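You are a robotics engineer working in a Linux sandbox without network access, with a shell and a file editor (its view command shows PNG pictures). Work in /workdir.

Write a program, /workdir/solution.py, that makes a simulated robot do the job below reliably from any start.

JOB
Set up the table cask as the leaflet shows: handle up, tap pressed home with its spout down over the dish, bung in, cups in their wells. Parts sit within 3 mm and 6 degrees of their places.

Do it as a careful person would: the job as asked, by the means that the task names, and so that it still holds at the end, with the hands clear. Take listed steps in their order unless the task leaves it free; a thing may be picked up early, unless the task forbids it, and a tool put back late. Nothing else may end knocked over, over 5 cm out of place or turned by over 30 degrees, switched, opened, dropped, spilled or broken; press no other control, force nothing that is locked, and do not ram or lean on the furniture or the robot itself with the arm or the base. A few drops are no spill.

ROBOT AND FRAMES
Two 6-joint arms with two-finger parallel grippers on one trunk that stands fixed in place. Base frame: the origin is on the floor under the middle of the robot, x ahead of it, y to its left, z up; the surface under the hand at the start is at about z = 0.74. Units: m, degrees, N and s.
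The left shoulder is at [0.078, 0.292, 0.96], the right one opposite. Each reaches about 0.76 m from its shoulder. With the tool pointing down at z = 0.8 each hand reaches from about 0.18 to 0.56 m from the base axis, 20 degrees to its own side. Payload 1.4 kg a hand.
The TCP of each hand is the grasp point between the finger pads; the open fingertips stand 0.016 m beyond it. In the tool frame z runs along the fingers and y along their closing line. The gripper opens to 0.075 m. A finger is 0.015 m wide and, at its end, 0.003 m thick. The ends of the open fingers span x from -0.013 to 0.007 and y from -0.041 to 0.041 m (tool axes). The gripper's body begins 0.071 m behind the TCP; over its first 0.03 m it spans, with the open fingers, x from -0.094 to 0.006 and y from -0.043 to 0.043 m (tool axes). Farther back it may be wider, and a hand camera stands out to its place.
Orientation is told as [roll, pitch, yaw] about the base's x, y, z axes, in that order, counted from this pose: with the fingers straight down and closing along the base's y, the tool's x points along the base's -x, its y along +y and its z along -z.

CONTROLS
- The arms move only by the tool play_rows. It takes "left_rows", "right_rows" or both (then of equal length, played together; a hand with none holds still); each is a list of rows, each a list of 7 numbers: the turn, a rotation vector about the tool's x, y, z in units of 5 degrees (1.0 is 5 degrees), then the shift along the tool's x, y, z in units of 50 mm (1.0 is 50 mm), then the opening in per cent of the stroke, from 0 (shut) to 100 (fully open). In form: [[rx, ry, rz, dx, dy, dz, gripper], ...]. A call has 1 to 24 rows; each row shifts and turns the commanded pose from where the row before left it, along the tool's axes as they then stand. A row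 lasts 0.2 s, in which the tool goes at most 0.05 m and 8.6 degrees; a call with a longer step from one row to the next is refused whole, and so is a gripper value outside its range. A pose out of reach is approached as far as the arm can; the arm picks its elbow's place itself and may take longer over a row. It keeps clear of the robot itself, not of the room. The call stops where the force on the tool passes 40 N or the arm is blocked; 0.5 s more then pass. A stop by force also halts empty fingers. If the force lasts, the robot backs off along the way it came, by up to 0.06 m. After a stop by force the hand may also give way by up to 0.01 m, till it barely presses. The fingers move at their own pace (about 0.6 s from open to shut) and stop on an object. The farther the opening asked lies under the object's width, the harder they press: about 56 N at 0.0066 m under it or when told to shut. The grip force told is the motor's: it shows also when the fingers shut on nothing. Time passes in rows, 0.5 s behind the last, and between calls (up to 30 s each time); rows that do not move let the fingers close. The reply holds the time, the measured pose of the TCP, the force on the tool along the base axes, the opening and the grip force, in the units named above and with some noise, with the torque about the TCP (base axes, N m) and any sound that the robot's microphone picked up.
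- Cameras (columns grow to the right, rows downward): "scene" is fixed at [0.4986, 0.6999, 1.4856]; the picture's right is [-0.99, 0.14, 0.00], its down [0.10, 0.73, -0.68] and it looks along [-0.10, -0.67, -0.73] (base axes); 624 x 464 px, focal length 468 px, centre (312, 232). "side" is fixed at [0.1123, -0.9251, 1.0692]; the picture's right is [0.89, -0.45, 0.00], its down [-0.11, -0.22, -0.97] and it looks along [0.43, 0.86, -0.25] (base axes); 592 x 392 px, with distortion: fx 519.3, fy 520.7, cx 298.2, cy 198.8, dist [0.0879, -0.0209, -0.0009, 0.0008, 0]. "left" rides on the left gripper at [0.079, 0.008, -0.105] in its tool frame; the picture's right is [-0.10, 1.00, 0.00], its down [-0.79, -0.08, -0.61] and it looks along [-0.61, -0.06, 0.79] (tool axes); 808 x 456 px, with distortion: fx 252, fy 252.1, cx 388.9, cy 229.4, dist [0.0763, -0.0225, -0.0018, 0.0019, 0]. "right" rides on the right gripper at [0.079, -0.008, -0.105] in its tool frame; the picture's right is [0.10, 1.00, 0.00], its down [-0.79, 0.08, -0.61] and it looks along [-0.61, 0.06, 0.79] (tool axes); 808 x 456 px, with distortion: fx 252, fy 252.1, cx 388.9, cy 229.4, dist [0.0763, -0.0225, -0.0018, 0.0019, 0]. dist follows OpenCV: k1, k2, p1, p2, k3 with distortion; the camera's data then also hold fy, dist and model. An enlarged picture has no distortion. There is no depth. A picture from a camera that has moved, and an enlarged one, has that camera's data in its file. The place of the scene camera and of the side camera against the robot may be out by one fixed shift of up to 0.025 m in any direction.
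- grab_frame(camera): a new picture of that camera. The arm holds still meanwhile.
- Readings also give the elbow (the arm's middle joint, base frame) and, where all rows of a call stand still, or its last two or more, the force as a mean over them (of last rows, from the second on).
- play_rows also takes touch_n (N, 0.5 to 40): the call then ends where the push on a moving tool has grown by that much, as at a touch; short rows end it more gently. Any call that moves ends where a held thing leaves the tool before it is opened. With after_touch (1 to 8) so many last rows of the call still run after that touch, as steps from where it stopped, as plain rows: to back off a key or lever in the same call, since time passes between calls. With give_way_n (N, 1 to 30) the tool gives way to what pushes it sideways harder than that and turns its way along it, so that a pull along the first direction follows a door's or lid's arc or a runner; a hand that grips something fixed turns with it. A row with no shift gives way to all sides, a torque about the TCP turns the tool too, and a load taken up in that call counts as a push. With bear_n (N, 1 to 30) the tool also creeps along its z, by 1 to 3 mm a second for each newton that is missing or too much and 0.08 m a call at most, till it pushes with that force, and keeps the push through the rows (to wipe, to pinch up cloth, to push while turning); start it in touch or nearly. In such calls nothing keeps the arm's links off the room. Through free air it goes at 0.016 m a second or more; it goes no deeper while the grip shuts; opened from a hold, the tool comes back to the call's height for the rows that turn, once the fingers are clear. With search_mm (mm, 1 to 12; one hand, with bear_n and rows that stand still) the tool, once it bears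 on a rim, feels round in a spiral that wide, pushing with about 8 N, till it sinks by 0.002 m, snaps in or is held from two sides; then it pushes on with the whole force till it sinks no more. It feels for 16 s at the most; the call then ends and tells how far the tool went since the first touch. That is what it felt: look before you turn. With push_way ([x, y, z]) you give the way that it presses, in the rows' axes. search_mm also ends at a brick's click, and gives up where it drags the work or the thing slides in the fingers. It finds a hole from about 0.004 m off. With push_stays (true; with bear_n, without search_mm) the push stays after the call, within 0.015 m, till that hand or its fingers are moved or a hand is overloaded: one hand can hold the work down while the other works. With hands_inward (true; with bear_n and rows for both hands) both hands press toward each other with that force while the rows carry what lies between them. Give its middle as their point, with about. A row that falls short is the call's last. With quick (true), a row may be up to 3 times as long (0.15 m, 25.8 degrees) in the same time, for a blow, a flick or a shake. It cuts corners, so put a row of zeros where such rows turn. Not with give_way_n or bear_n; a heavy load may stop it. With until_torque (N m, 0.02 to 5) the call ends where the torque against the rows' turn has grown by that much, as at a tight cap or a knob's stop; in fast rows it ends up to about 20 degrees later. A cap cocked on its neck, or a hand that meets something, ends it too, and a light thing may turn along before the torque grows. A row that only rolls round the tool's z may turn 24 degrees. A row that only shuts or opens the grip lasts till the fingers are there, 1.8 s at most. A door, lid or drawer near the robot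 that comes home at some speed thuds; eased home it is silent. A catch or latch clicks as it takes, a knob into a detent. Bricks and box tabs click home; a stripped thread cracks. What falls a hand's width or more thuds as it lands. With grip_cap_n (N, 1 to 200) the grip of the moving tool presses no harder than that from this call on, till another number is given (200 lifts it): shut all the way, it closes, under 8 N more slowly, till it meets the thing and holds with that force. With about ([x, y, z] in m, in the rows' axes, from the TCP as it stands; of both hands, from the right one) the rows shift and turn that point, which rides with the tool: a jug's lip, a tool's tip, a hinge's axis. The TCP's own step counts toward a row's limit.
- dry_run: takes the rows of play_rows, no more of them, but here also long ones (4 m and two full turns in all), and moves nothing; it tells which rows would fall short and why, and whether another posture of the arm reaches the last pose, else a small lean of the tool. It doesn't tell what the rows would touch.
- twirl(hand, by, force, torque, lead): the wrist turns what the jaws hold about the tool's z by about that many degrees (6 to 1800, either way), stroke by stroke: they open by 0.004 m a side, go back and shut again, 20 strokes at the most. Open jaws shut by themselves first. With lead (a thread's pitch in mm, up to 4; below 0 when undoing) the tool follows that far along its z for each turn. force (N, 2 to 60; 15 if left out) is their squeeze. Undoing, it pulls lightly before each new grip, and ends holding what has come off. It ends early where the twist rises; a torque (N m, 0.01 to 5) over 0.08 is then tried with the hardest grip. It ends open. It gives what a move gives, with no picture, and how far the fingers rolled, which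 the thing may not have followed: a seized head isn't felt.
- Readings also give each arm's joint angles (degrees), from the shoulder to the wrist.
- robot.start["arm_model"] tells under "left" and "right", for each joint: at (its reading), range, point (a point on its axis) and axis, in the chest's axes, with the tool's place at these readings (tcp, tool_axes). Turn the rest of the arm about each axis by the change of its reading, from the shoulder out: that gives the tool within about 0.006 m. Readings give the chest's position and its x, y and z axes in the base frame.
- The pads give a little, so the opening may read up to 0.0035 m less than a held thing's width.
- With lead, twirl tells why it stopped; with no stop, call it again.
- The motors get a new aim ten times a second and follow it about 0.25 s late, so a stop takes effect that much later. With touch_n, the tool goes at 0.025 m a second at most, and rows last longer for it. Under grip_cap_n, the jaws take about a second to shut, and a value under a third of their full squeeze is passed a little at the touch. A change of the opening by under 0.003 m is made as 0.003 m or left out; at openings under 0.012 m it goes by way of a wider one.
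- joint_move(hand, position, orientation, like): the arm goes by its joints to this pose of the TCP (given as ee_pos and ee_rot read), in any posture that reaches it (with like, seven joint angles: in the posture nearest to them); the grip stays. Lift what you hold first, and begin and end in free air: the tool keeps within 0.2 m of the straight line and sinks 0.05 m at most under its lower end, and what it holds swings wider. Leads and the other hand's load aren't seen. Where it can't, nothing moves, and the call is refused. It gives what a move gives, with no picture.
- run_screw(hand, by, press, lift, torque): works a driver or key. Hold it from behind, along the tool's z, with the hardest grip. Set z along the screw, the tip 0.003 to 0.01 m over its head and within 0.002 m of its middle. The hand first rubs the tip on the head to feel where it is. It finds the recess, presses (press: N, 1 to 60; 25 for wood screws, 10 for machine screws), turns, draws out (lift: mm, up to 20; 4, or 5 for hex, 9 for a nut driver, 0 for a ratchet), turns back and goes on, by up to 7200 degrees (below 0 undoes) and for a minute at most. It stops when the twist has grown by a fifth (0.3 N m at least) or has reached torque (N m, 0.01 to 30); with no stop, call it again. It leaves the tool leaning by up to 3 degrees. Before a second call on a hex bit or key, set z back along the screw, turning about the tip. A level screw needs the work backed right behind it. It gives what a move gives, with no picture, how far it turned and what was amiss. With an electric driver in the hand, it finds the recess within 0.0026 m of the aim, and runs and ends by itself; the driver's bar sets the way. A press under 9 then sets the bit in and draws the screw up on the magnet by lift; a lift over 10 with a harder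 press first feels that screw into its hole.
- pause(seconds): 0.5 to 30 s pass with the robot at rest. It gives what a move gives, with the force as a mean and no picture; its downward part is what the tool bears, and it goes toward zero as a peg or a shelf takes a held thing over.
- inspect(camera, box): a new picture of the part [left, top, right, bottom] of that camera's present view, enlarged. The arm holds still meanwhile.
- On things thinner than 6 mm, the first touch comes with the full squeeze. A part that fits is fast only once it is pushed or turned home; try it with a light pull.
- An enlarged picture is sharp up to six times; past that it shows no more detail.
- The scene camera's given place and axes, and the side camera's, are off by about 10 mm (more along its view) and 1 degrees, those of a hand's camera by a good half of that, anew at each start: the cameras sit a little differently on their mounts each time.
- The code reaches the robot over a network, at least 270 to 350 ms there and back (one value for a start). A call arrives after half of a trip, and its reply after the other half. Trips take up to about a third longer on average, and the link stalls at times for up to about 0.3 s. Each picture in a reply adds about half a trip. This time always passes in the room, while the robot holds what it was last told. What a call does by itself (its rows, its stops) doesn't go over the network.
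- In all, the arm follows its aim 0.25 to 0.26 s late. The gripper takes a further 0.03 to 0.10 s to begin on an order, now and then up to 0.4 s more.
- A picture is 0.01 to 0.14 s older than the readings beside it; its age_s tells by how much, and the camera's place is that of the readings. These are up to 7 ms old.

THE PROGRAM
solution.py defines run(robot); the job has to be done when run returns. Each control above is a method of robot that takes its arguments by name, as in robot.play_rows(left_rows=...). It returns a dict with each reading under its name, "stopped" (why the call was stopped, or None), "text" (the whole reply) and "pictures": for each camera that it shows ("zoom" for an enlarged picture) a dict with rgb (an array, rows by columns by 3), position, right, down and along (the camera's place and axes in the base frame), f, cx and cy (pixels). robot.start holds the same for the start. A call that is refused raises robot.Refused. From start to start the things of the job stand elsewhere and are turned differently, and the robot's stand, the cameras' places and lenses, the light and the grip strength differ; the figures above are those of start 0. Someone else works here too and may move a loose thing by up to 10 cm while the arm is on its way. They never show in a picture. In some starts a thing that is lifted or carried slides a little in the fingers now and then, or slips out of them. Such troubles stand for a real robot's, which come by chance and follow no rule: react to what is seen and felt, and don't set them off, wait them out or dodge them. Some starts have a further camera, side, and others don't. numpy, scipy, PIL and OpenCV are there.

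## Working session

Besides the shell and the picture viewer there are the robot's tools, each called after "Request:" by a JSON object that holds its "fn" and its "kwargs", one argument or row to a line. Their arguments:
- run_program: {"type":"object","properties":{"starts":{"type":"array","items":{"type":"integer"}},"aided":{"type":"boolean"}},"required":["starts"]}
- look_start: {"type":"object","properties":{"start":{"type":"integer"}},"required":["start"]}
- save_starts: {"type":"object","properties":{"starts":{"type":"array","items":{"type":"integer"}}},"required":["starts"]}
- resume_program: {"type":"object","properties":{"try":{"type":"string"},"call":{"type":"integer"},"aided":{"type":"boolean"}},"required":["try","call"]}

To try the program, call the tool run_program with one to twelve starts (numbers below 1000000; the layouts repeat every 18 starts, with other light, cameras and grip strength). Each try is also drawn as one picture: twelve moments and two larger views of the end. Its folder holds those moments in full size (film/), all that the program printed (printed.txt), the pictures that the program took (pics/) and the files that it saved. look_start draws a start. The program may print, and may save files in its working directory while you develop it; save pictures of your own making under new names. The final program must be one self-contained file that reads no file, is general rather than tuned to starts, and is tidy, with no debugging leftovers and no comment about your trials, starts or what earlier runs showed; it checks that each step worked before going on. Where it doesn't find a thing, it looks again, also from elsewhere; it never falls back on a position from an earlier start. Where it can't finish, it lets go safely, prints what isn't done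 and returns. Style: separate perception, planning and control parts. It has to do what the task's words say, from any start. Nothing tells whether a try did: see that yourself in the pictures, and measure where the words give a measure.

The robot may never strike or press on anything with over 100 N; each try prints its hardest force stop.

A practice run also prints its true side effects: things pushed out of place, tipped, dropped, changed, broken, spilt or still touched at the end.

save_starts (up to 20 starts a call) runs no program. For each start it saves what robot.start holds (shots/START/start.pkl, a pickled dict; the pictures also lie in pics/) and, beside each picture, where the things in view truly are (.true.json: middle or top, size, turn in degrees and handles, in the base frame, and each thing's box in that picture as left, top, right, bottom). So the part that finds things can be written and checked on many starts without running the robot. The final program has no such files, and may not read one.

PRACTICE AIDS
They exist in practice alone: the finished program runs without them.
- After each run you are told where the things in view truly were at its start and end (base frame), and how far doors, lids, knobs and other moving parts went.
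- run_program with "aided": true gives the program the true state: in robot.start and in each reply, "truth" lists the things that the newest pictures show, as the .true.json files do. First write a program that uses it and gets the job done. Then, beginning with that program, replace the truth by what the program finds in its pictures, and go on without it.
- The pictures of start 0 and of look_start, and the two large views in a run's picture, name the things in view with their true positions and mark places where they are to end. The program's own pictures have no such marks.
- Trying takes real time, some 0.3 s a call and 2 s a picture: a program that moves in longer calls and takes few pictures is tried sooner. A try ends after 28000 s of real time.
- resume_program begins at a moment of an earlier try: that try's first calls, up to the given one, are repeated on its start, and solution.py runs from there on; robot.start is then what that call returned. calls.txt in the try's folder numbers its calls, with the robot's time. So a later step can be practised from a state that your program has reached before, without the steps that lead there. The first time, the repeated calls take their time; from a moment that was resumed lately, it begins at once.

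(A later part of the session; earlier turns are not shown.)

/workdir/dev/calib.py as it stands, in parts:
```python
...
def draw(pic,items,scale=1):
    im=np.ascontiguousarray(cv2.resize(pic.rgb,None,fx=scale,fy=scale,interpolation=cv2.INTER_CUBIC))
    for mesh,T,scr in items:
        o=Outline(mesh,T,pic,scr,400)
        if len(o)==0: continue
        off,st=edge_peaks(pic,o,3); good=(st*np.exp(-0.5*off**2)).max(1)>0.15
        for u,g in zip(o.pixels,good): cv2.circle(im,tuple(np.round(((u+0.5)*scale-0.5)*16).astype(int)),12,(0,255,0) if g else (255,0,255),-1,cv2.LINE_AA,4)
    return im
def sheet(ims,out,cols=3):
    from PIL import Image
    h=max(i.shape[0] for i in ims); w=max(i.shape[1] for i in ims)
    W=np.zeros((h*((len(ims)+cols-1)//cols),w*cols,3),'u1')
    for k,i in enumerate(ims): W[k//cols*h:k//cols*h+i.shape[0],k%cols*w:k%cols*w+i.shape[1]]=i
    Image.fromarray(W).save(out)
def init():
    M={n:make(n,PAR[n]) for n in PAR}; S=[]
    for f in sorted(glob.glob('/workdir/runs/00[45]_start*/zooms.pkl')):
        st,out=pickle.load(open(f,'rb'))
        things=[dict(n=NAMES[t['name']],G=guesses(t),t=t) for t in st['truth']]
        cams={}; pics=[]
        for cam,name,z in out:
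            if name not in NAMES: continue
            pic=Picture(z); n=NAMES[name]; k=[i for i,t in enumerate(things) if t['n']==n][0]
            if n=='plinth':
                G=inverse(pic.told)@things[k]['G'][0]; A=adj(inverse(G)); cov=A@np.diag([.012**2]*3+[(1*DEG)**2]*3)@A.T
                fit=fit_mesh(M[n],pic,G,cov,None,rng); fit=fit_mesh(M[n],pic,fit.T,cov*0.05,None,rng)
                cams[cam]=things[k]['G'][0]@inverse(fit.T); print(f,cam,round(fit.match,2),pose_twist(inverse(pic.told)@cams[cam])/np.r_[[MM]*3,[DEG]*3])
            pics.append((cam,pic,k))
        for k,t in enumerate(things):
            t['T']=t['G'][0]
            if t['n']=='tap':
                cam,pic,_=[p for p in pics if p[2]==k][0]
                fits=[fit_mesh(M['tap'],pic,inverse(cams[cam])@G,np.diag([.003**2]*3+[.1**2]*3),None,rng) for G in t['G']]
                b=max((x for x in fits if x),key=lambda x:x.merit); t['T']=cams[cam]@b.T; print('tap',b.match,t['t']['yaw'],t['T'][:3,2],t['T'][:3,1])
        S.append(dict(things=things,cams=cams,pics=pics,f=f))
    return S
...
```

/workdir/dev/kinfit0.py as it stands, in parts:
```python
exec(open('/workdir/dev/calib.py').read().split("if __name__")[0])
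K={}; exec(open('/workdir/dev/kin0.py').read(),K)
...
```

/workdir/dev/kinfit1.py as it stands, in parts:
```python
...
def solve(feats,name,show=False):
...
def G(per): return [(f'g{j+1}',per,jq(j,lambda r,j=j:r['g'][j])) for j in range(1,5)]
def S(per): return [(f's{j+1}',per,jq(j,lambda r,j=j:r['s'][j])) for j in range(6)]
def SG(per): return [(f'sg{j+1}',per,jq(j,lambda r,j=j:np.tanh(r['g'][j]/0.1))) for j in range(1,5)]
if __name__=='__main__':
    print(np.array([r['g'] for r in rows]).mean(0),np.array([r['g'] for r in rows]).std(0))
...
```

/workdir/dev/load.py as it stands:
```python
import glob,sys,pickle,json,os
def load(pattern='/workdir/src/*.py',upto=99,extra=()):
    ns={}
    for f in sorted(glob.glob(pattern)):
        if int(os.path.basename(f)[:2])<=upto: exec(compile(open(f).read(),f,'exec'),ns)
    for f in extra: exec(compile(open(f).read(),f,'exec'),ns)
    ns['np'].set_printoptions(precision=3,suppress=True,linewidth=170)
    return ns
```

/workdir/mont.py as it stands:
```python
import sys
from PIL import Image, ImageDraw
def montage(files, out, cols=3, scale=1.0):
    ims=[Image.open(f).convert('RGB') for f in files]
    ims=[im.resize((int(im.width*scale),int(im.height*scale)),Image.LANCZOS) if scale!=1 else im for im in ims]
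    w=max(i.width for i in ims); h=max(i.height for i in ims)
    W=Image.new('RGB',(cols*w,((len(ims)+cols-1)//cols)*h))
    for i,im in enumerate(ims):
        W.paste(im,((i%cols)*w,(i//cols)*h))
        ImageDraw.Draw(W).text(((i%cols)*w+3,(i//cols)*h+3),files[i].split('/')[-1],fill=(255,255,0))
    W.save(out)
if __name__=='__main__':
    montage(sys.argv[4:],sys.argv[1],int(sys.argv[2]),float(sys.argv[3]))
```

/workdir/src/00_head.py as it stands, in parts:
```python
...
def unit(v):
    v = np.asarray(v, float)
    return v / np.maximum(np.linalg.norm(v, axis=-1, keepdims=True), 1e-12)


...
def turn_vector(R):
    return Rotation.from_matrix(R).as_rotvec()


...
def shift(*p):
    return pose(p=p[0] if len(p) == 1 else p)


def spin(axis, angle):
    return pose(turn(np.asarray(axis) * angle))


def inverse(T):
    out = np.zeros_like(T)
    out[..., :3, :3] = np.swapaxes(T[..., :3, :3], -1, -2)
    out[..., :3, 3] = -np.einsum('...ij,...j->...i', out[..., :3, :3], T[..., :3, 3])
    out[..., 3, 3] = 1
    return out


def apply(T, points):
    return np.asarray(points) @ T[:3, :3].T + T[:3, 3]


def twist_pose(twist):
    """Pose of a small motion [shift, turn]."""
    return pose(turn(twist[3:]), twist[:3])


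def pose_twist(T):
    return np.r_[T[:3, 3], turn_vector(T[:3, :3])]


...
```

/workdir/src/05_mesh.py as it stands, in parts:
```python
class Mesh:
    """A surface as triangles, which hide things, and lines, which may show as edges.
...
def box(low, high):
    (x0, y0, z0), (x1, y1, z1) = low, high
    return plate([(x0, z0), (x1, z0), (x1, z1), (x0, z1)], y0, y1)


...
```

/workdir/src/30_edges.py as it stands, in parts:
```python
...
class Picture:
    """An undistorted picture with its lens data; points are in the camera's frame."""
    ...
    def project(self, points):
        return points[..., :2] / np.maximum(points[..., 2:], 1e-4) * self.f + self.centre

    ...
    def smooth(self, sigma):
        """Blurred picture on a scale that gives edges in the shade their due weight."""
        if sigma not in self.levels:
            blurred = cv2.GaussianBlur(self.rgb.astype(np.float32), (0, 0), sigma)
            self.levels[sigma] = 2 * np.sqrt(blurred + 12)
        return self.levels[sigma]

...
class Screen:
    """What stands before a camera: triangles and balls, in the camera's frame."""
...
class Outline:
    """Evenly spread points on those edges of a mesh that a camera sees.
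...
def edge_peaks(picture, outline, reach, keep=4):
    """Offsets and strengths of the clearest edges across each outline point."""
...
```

View /tmp/a.png

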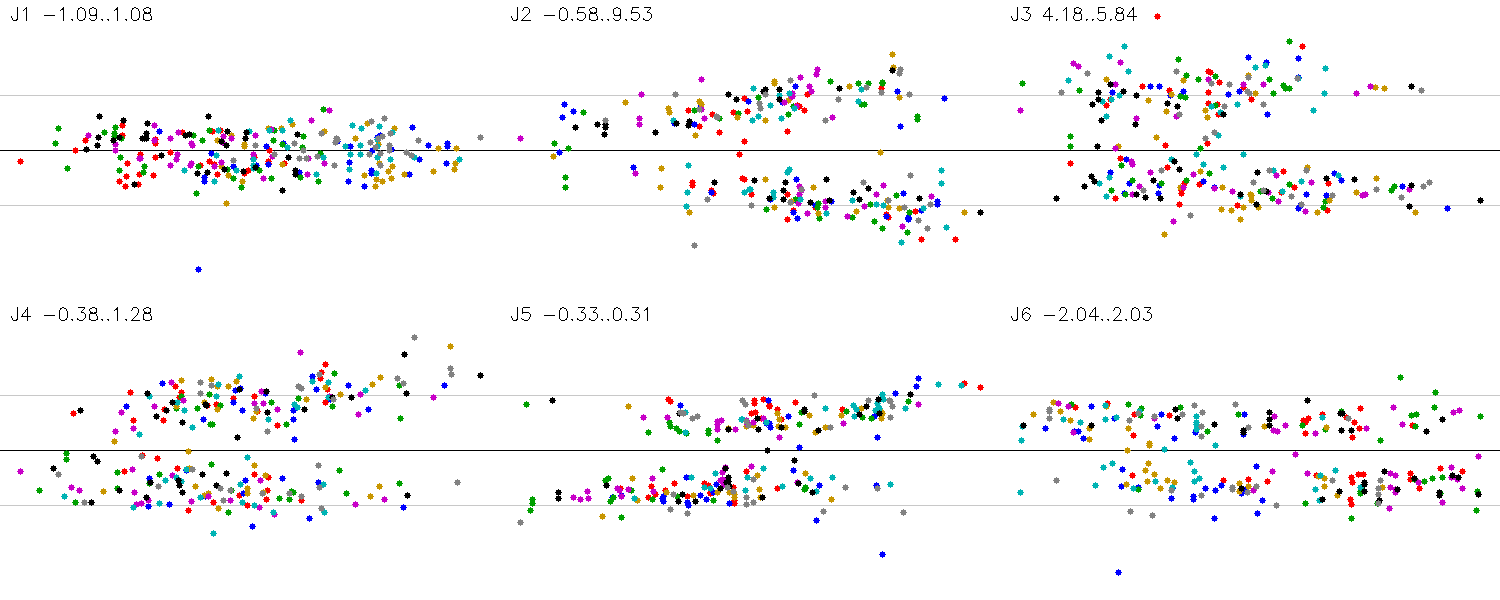

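View /tmp/b.png

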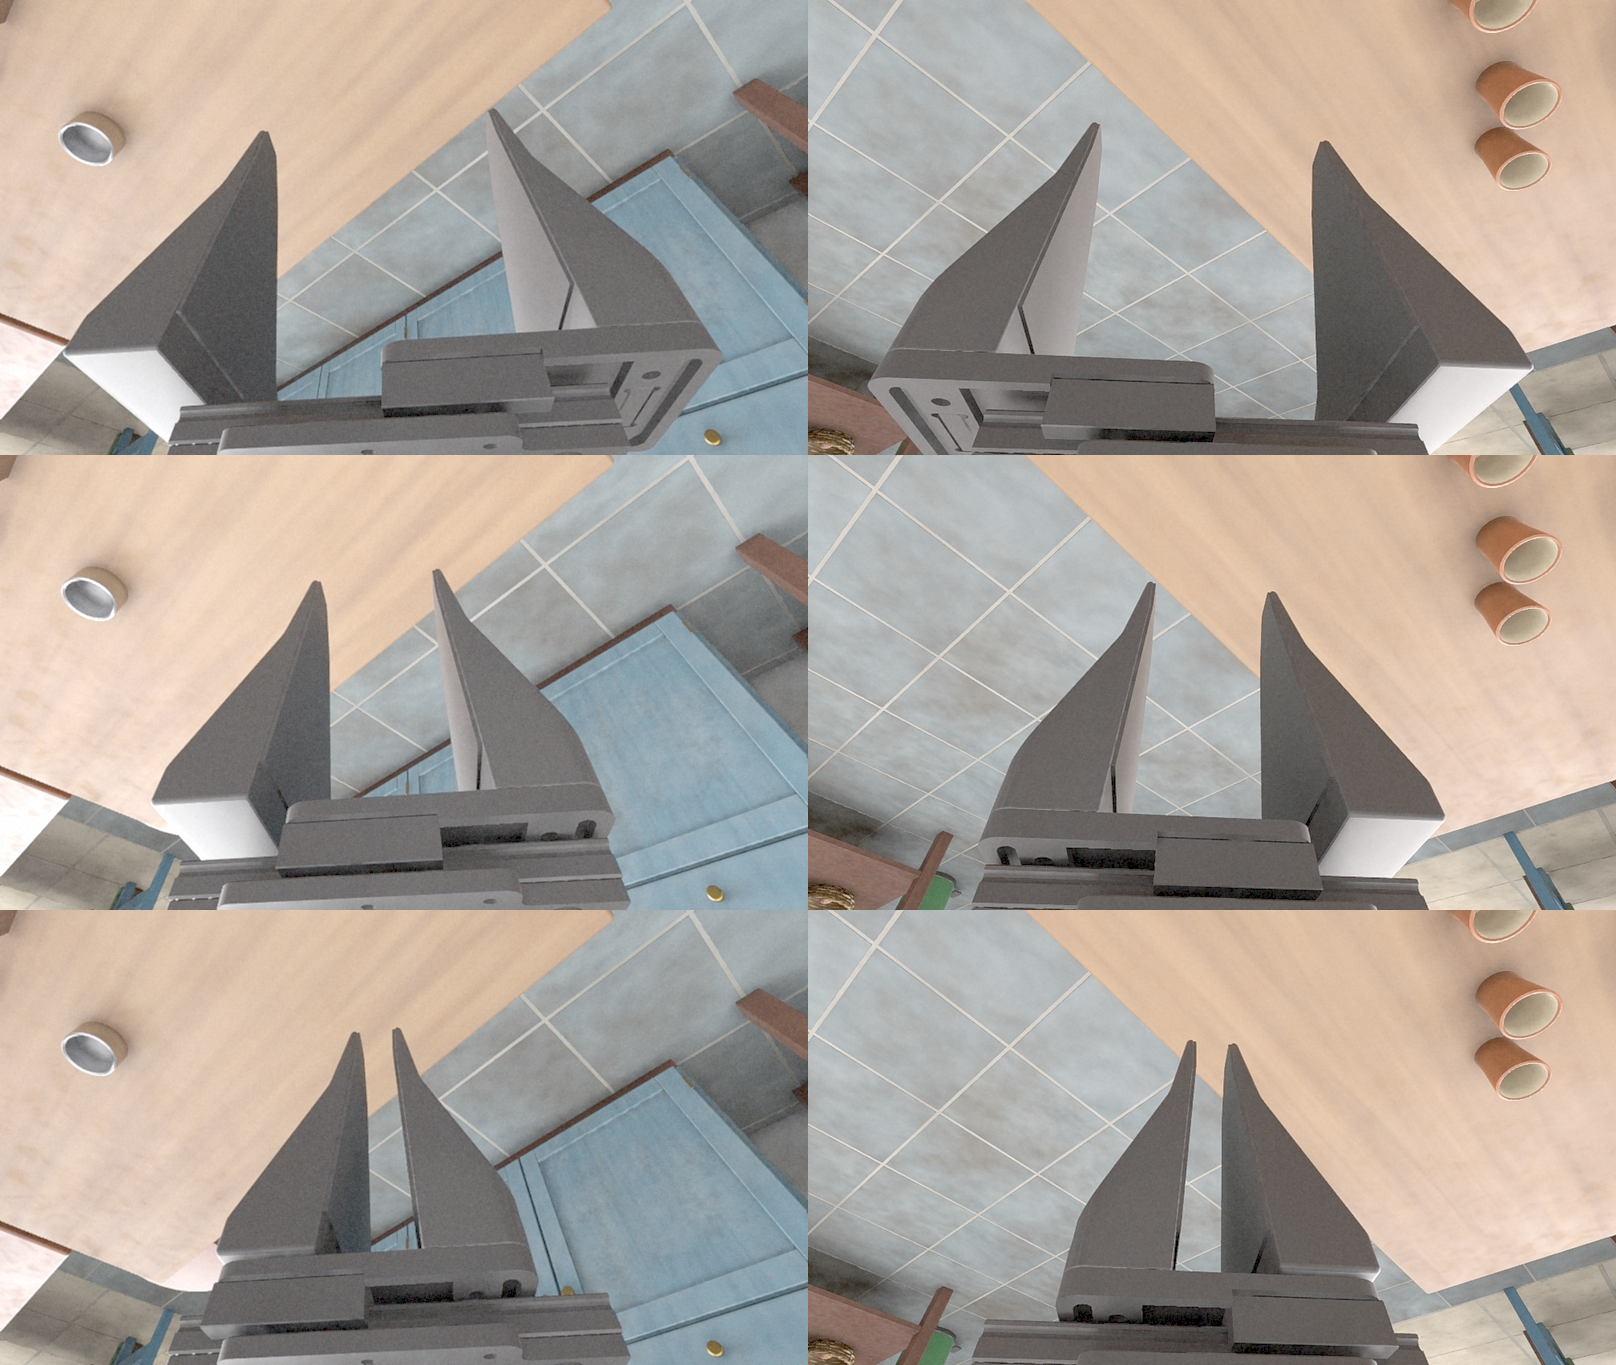

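```bash
cd /workdir && cat >> src/05_mesh.py <<'E'


def loft(sections):
    """Solid through level, anticlockwise sections of equal corner count, from the bottom up."""
    ring = np.array(sections, float) * MM
    after = np.roll(ring, -1, 1)
    face = unit(np.cross(after[1:] - ring[:-1], ring[1:] - after[:-1]))
    low, high = (np.broadcast_to(r.mean(0), r.shape) for r in (ring[0], ring[-1]))
    triangles = [(ring[:-1], after[:-1], after[1:]), (ring[:-1], after[1:], ring[1:]),
                 (low, after[0], ring[0]), (high, ring[-1], after[-1])]
    ends = [(ring[:-1], ring[1:]), (ring[-1], after[-1])]
    normals = [(face, np.roll(face, 1, 1)), (face[-1], np.broadcast_to(Z, face[-1].shape))]
    triangles, ends, normals = (np.concatenate([np.stack(x, -2).reshape(-1, len(x), 3) for x in group])
                                for group in (triangles, ends, normals))
    return Mesh(triangles, ends, normals, np.zeros(len(ends)))
E
cat > dev/fingerfit.py <<'E'
exec(open('/workdir/dev/kinfit1.py').read().split("if __name__")[0])
exec(open('/workdir/dev/calib.py').read().split("def init")[0])
E6=np.eye(6)
b=off+G(False)+S(False)+[(f'pbase{k}',True,lambda r,k=k:(0,E6[k])) for k in range(3)]+[(f'rbase{k}',True,lambda r,k=k:(0,E6[3+k])) for k in range(2)]
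if not os.path.exists('/tmp/x.npy'): np.save('/tmp/x.npy',solve(b,'b')[0])
x=np.load('/tmp/x.npy')
# levels: z, xa, xb, yi, yo
FP=np.array([[-58,5,-94,3,25],[-47,5,-75,2.6,24],[-35,5,-55,2,19],[-6,5,-27,0.3,7],[5,5,-17,0,4.8],[16,5,-7,0,2.6]],float)
def fingers(FP,w):
    h=w/2/MM
    a=loft([[(xb,h+yi,z),(xa,h+yi,z),(xa,h+yo,z),(xb,h+min(yo,yi+4),z)] for z,xa,xb,yi,yo in FP])
    c=loft([[(xb,-h-min(yo,yi+4),z),(xa,-h-yo,z),(xa,-h-yi,z),(xb,-h-yi,z)] for z,xa,xb,yi,yo in FP])
    m=a+c; n=len(FP)-1
    m.crease[1:4*n:4]=True; m.crease[4*n+4+2:8*n+4:4]=True
    return m
BODY=box((-94,-62,-85),(6,62,-57))
data=[]
for k,(f,h) in enumerate(groups):
    st,out=pickle.load(open(f,'rb')); m=[r for r in rows if r['k']==k][0]['mount']
    data.append(dict(h=h,told=m,kin=m@twist_pose(x[6*k:6*k+6]),pics=[(Picture(o[4]),w) for o,w in zip([o for o in out if o[0]==h and o[1]=='own'],(0.075,0.0375,0.01125))]))
def roll(a): return shift(-0.044,0,0)@spin(Z,a)@shift(0.044,0,0)
for d in data:
    e=turn_vector(d['kin'][:3,:3]@d['told'][:3,:3].T); d['a']=-e[2]; d['m']=np.zeros(6)
def mount(d): return roll(d['a'])@d['kin']@twist_pose(d['m'])
free=[(i,j) for i in range(6) for j in range(5) if (i,j) not in((5,0),(5,3),(0,0),(4,0))]
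F0=FP.copy()
for it in range(14):
    n=len(free); N=n+7*len(data); A=[];B=[]; tot=[]
    reach,width=[(22,10),(16,7),(12,5),(8,4),(6,3),(5,2),(4,1.5)][min(it,6)]
    for k,d in enumerate(data):
        C=inverse(mount(d))
        for pic,w in d['pics']:
            mesh=fingers(FP,w); o=Outline(mesh,C,pic,Screen(apply(C,BODY.triangles)),400)
            offs,st=edge_peaks(pic,o,reach); odds=st*np.exp(-0.5*(offs/width)**2); kk=np.arange(len(o)),odds.argmax(1); wt=np.sqrt(odds[kk]/(odds[kk]+.2))*0.3/max(0.5,width/3)
            J=np.zeros((len(o),N))
            def px(mesh,C): e=mesh.ends[o.line]; return np.sum(pic.project(apply(C,e[:,0]+(e[:,1]-e[:,0])*o.part[:,None]))*o.across,1)
            p0=px(mesh,C)
            for c,(i,j) in enumerate(free): F=FP.copy(); F[i,j]+=0.01; J[:,c]=(px(fingers(F,w),C)-p0)/0.01
            for j in range(6): J[:,n+7*k+j]=(px(mesh,inverse(mount(dict(d,m=d['m']+E6[j]*1e-5))))-p0)/1e-5
            J[:,n+7*k+6]=(px(mesh,inverse(mount(dict(d,a=d['a']+1e-5))))-p0)/1e-5
            A.append(J*wt[:,None]); B.append(offs[kk]*wt); tot.append((np.mean(odds[kk]>.15),np.median(abs(offs[kk]))))
    sig=np.r_[[4]*n,np.tile([1*MM]*3+[.12*DEG]*3+[3*DEG],len(data))]
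    cur=np.r_[[FP[i,j]-F0[i,j] for i,j in free],np.concatenate([np.r_[d['m'],d['a']] for d in data])]
    A=np.vstack(A+[np.diag(1/sig)]); B=np.r_[np.concatenate(B),-cur/sig]
    s=np.linalg.lstsq(A,B,rcond=None)[0]
    for c,(i,j) in enumerate(free): FP[i,j]+=s[c]
    for k,d in enumerate(data): d['m']=d['m']+s[n+7*k:n+7*k+6]; d['a']+=s[n+7*k+6]
    print(it,np.mean(tot,0))
print(FP.round(1))
U=np.r_[[MM]*3,[DEG]*3]
for d in data: print(d['h'],round(d['a']/DEG,2),(d['m']/U).round(2),(pose_twist(inverse(d['told'])@mount(d))/U).round(2))
ims=[]
for d in data[2:4]:
    C=inverse(mount(d))
    for pic,w in d['pics'][:2]:
        p2=copy.copy(pic); pic.smooth(0.9); p2.rgb=(255*(pic.rgb/255.)**0.5).astype('u1')
        ims.append(draw(p2,[(fingers(FP,w),C,Screen(apply(C,BODY.triangles)))]))
sheet(ims,'/tmp/a.png',2)
E
OMP_NUM_THREADS=1 python dev/fingerfit.py
```

```text
== b median chi2 27.2 tool resid mad [0.611 0.799 0.79  0.119 0.121 0.099]
0 [0.988 2.2  ]
1 [0.983 0.694]
2 [0.98  0.531]
3 [0.979 0.517]
4 [0.975 0.509]
5 [0.965 0.493]
6 [0.95  0.476]
7 [0.949 0.463]
8 [0.952 0.462]
9 [0.948 0.463]
10 [0.948 0.462]
11 [0.949 0.462]
12 [0.948 0.461]
13 [0.949 0.461]
[[-58.    7.9 -94.    4.8  24. ]
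 [-50.8   6.7 -75.    3.3  23.8]
 [-41.7   6.4 -57.4   2.8  20.4]
 [-11.1   6.5 -29.3   0.9   7.5]
 [  5.    6.3 -14.9   0.    4.7]
 [ 16.    6.3  -4.    0.    2.7]]
left -1.6 [ 0.28 -0.13  1.55  0.05  0.01 -0.  ] [-2.24 -1.28 -5.48 -0.12 -0.27 -0.51]
right 0.16 [ 0.51 -0.76  1.06  0.02  0.11  0.06] [ 5.5   0.81 -6.26  0.08  0.47 -0.31]
left -1.06 [ 0.3  -1.36  1.04 -0.   -0.04 -0.05] [ 3.75 -3.19 -0.6  -0.43  0.04  0.6 ]
right 3.39 [-0.06 -0.82  0.18 -0.    0.03  0.03] [-5.22 -5.63 -0.61  0.13  0.27  0.33]
left -1.89 [-0.48 -0.89  1.69  0.02  0.01  0.02] [ 6.73  2.05  4.57  0.41 -0.27 -0.02]
right 1.67 [-0.16  0.01  1.82  0.04 -0.03 -0.02] [-0.89 -1.14  5.02  0.08  0.4   0.39]
left -3.75 [ 0.52 -1.3   1.02  0.03 -0.01 -0.03] [-2.18 -0.91 -4.73 -0.42 -0.44  0.01]
right 2.55 [ 0.52 -0.24 -0.14 -0.01 -0.04 -0.05] [-2.05 -0.97  7.55 -0.22 -0.28  0.34]
```

View /tmp/a.png

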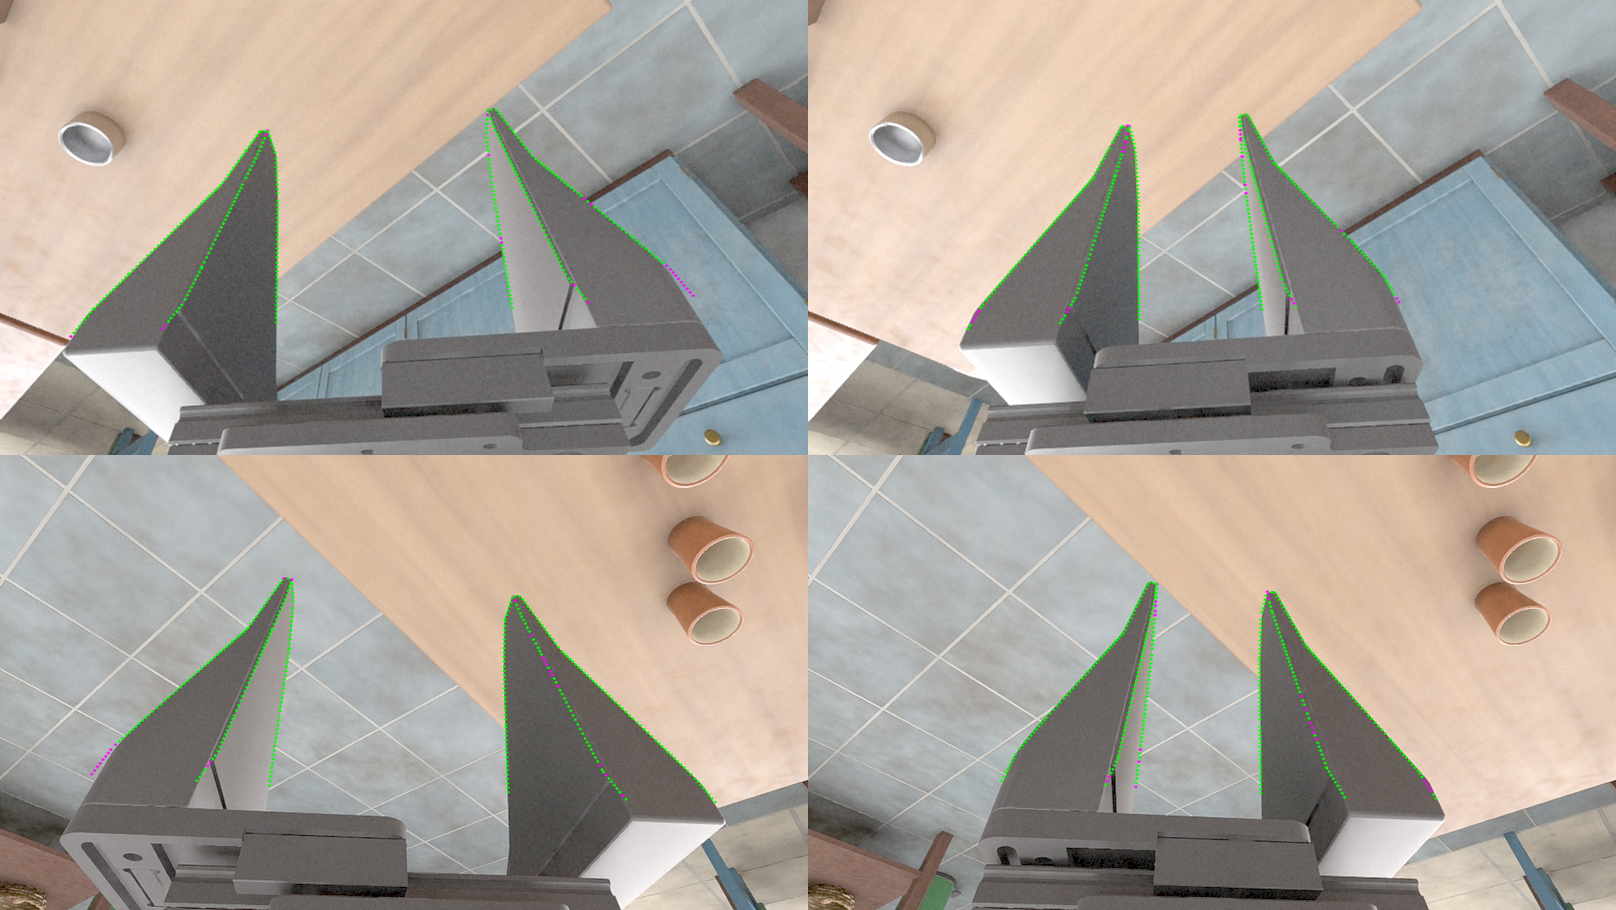

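```bash
cd /workdir && sed -i 's/not in((5,0),(5,3),(0,0),(4,0))/not in((5,3),(0,0),(4,0))/; s/(6,62,-57)/(6,70,-47)/; s/(-94,-62,-85)/(-94,-70,-85)/' dev/fingerfit.py && OMP_NUM_THREADS=1 python dev/fingerfit.py | tail -15; P=runs/004_start0/pics; ls $P | head -70 | tr '\n' ' '; python - <<'E'
import pickle
st,out=pickle.load(open('/workdir/runs/004_start0/zooms.pkl','rb')); print([(c,n) for c,n,z in out])
E
```

```text
13 [0.952 0.459]
[[-58.    8.  -94.    4.6  23.9]
 [-51.7   6.7 -75.    3.3  23.8]
 [-43.3   6.5 -56.5   2.8  20.7]
 [-12.    6.5 -29.3   0.8   7.5]
 [  5.    6.3 -14.   -0.    4.5]
 [ 14.9   6.4  -4.2   0.    2.7]]
left -1.59 [0.25 0.41 0.91 0.04 0.02 0.  ] [-2.24 -0.75 -6.12 -0.13 -0.26 -0.5 ]
right 0.17 [ 0.51 -0.23  0.38  0.    0.1   0.06] [ 5.52  1.35 -6.94  0.07  0.46 -0.31]
left -1.05 [ 0.31 -0.84  0.39 -0.03 -0.04 -0.05] [ 3.77 -2.67 -1.26 -0.45  0.03  0.6 ]
right 3.4 [-0.05 -0.25 -0.54 -0.01  0.03  0.03] [-5.19 -5.06 -1.32  0.12  0.26  0.33]
left -1.87 [-0.5  -0.34  1.02  0.01  0.01  0.02] [ 6.75  2.61  3.9   0.4  -0.29 -0.01]
right 1.64 [-0.13  0.53  1.14  0.02 -0.04 -0.02] [-0.92 -0.62  4.34  0.06  0.41  0.37]
left -3.69 [ 0.5  -0.78  0.41  0.02 -0.01 -0.04] [-2.08 -0.4  -5.35 -0.44 -0.48  0.05]
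right 2.55 [ 0.53  0.3  -0.85 -0.03 -0.05 -0.06] [-2.03 -0.43  6.84 -0.24 -0.28  0.33]
000_left.json 000_left.png 000_right.json 000_right.png 000_scene.json 000_scene.png 000_side.json 000_side.png 001_zoom.json 001_zoom.png 002_zoom.json 002_zoom.png 003_zoom.json 003_zoom.png 004_zoom.json 004_zoom.png 005_zoom.json 005_zoom.png 006_zoom.json 006_zoom.png 007_zoom.json 007_zoom.png 008_zoom.json 008_zoom.png 009_zoom.json 009_zoom.png 010_zoom.json 010_zoom.png 011_zoom.json 011_zoom.png 013_zoom.json 013_zoom.png 014_zoom.json 014_zoom.png 015_zoom.json 015_zoom.png 016_zoom.json 016_zoom.png 017_zoom.json 017_zoom.png 018_zoom.json 018_zoom.png [('scene', 'cask plinth'), ('scene', 'table cask'), ('scene', 'wooden bung'), ('scene', 'drip dish'), ('scene', 'tasting cup'), ('scene', 'brass tap'), ('scene', 'saddle rack'), ('scene', 'left'), ('side', 'cask plinth'), ('side', 'table cask'), ('side', 'wooden bung'), ('side', 'drip dish'), ('side', 'tasting cup'), ('side', 'brass tap'), ('side', 'saddle rack'), ('side', 'left'), ('side', 'right')]
```

```bash
cd /workdir && ls runs/002_start5/pics runs/003_start5/pics | tr '\n' ' '; python - <<'E'
import pickle,numpy as np
from PIL import Image
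ims=[]
for f in ('004_start0','005_start3','005_start10'):
    st,out=pickle.load(open(f'/workdir/runs/{f}/zooms.pkl','rb'))
    ims.append(np.hstack([np.array(Image.fromarray((255*(z['rgb']/255.)**0.7).astype('u1')).resize((624,464))) for c,n,z in out if c=='scene' and n in('cask plinth','brass tap','saddle rack')]))
Image.fromarray(np.vstack(ims)).save('/tmp/a.png')
E
```

```text
runs/002_start5/pics: 000_left.json 000_left.png 000_right.json 000_right.png 000_scene.json 000_scene.png 000_side.json 000_side.png 001_zoom.json 001_zoom.png 002_zoom.json 002_zoom.png 003_zoom.json 003_zoom.png 004_zoom.json 004_zoom.png 005_zoom.json 005_zoom.png 006_zoom.json 006_zoom.png 007_zoom.json 007_zoom.png 008_zoom.json 008_zoom.png 009_zoom.json 009_zoom.png 010_zoom.json 010_zoom.png 011_zoom.json 011_zoom.png 013_right.json 013_right.png  runs/003_start5/pics: 000_left.json 000_left.png 000_right.json 000_right.png 000_scene.json 000_scene.png 000_side.json 000_side.png Traceback (most recent call last):
  File "<stdin>", line 7, in <module>
    return _nx.concatenate(arrs, 0, dtype=dtype, casting=casting)
           ~~~~~~~~~~~~~~~^^^^^^^^^^^^^^^^^^^^^^^^^^^^^^^^^^^^^^^
ValueError: all the input array dimensions except for the concatenation axis must match exactly, but along dimension 1, the array at index 0 has size 1872 and the array at index 2 has size 1248
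```

View /tmp/a.png

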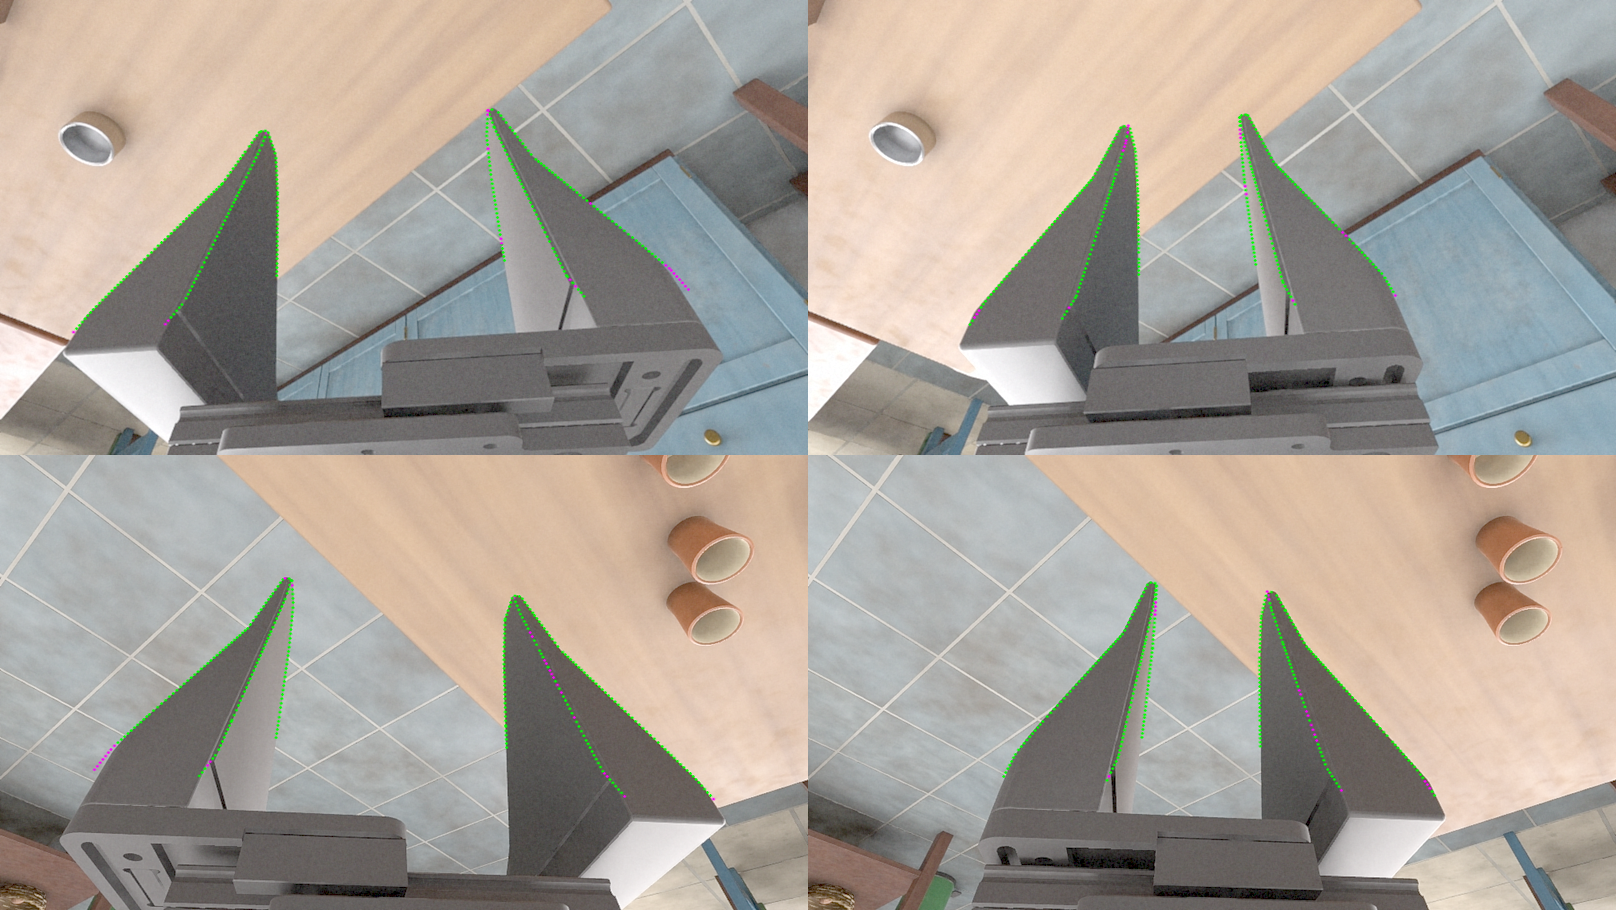

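```bash
cd /workdir && python - <<'E'
import pickle,numpy as np
from PIL import Image
ims=[]
for f in ('004_start0','005_start3'):
    st,out=pickle.load(open(f'/workdir/runs/{f}/zooms.pkl','rb'))
    ims.append(np.hstack([np.array(Image.fromarray((255*(z['rgb']/255.)**0.7).astype('u1')).resize((624,464))) for c,n,z in out if c=='scene' and n in('cask plinth','brass tap','saddle rack')]))
Image.fromarray(np.vstack(ims)).save('/tmp/a.png')
E
P=runs/002_start5/pics; python mont.py /tmp/m.png 3 0.8 $P/00[1-6]_zoom.png
```

```text
(no output)
```

View /tmp/a.png

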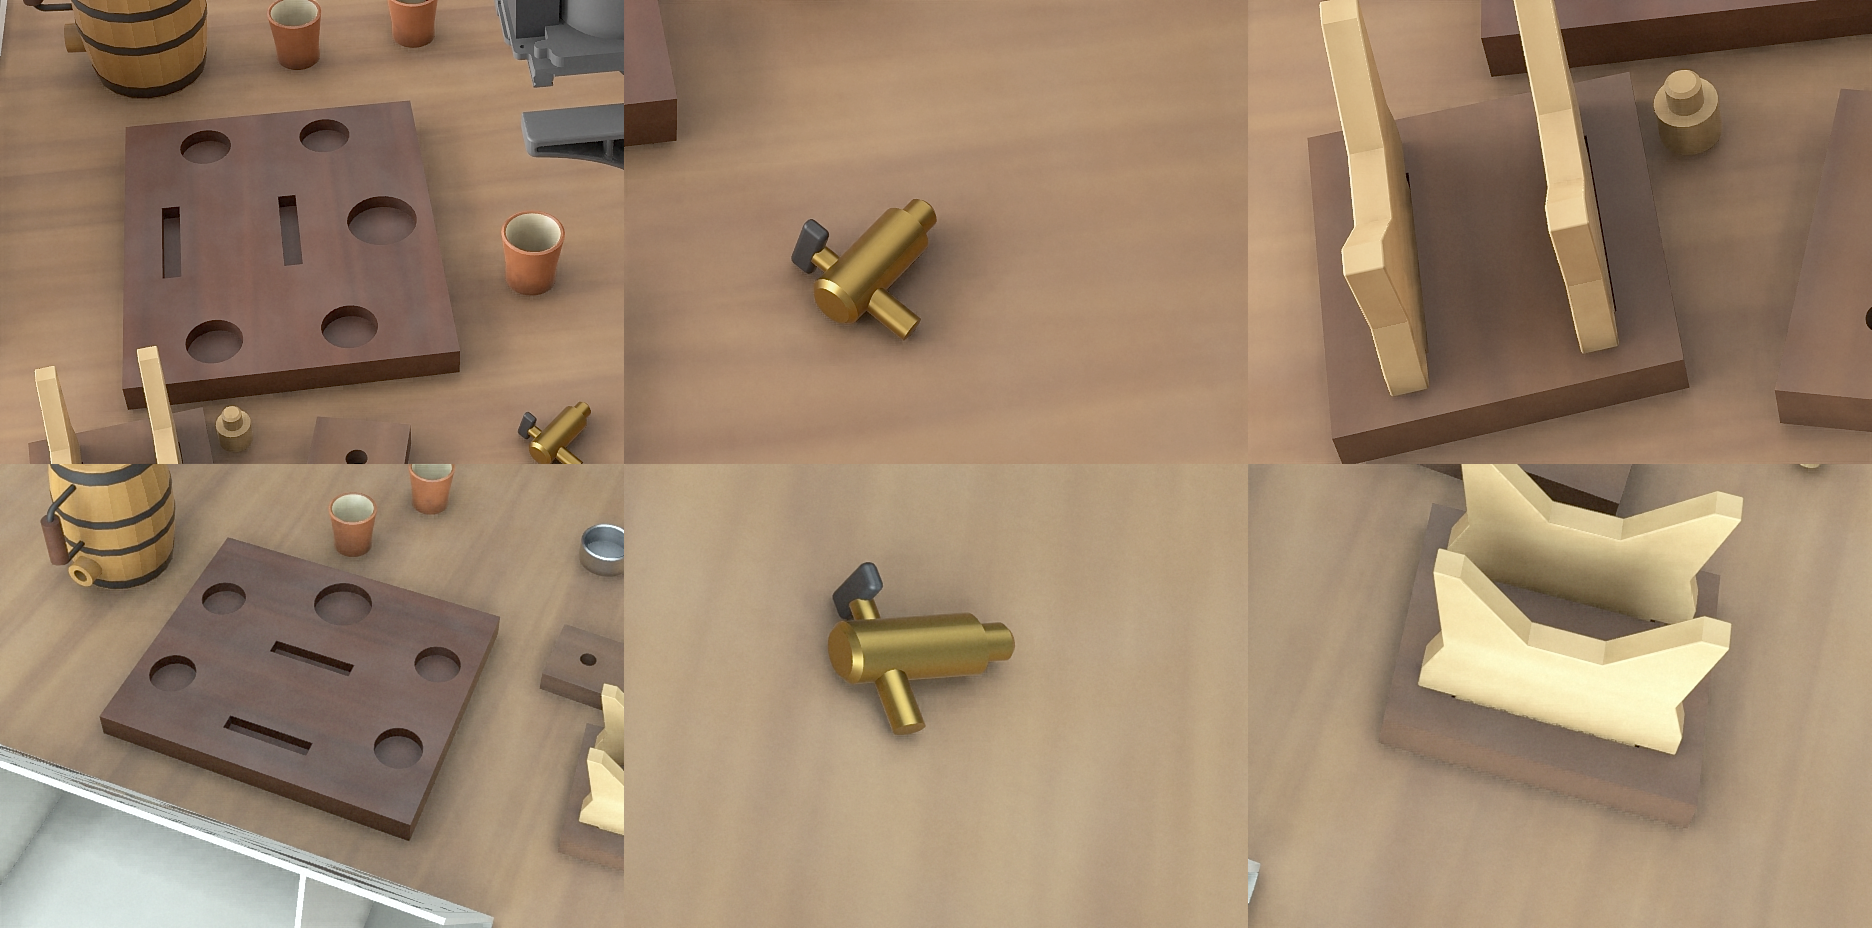

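View /tmp/m.png

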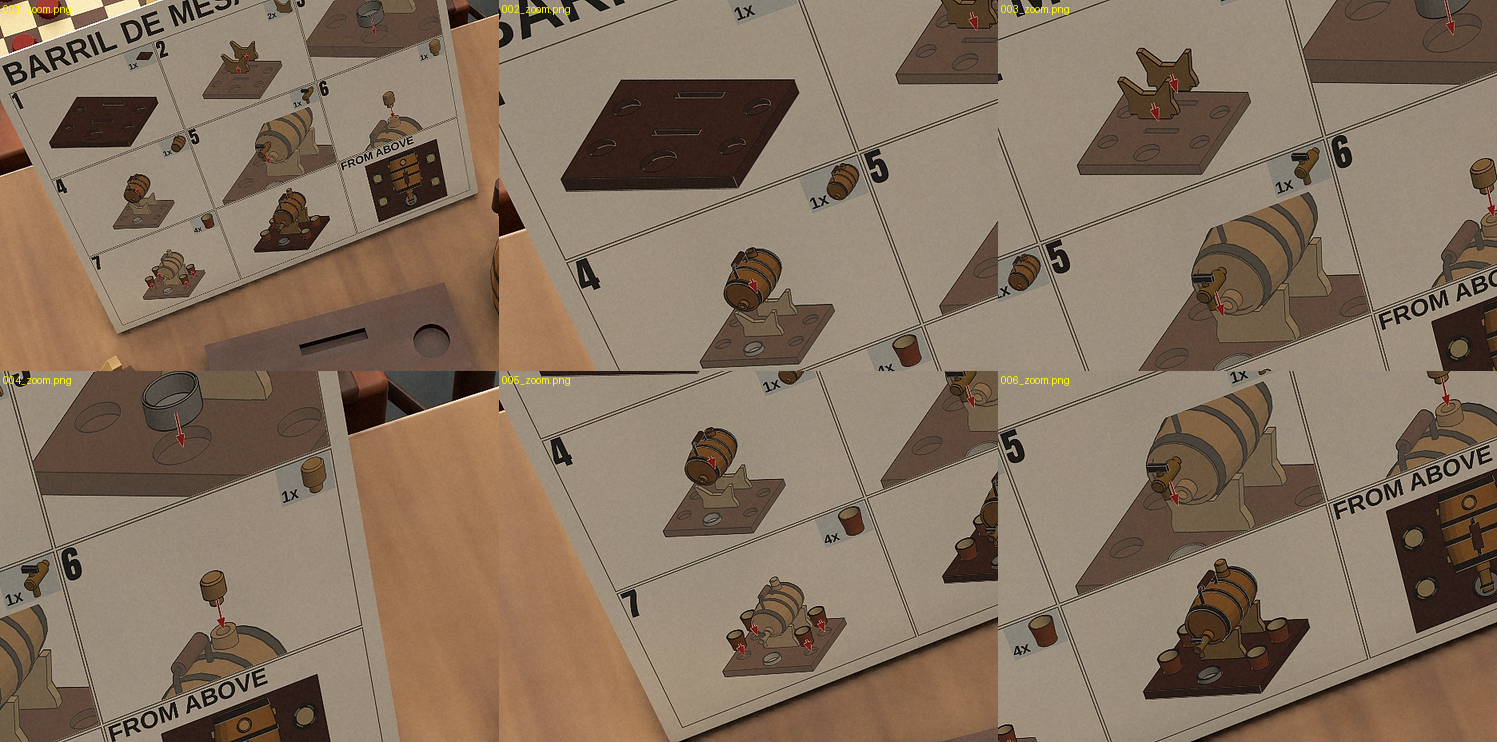

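```bash
cd /workdir && python - <<'E'
import json,glob
for s in range(18):
    T={}
    for f in glob.glob(f'shots/{s}/pics/*.true.json'):
        for t in json.load(open(f))['things']: T[(t['name'],tuple(t['centre']))]=t
    P=[t for t in T.values() if t['name']=='cask plinth'][0]
    print(s,P['centre'][:2],[{k:v for k,v in t.items() if k!='box'} for t in T.values() if t['name'] not in('cask plinth','cask saddle','table cask','wooden bung','drip dish','tasting cup','brass tap','tap block','saddle rack')])
E
python mont.py /tmp/m.png 6 0.52 $(for s in $(seq 0 17); do echo shots/$s/pics/000_scene.png; done)
```

```text
0 [0.5, -0.04] []
1 [0.506, 0.059] []
2 [0.475, -0.004] []
3 [0.556, -0.056] []
4 [0.475, 0.111] []
5 [0.524, -0.149] []
6 [0.57, 0.164] []
7 [0.477, 0.088] []
8 [0.479, -0.049] []
9 [0.5, 0.06] []
10 [0.528, 0.112] []
11 [0.451, 0.183] []
12 [0.517, 0.091] []
13 [0.503, 0.014] []
14 [0.541, 0.08] []
15 [0.424, -0.024] []
16 [0.451, 0.114] []
17 [0.477, 0.048] []
```

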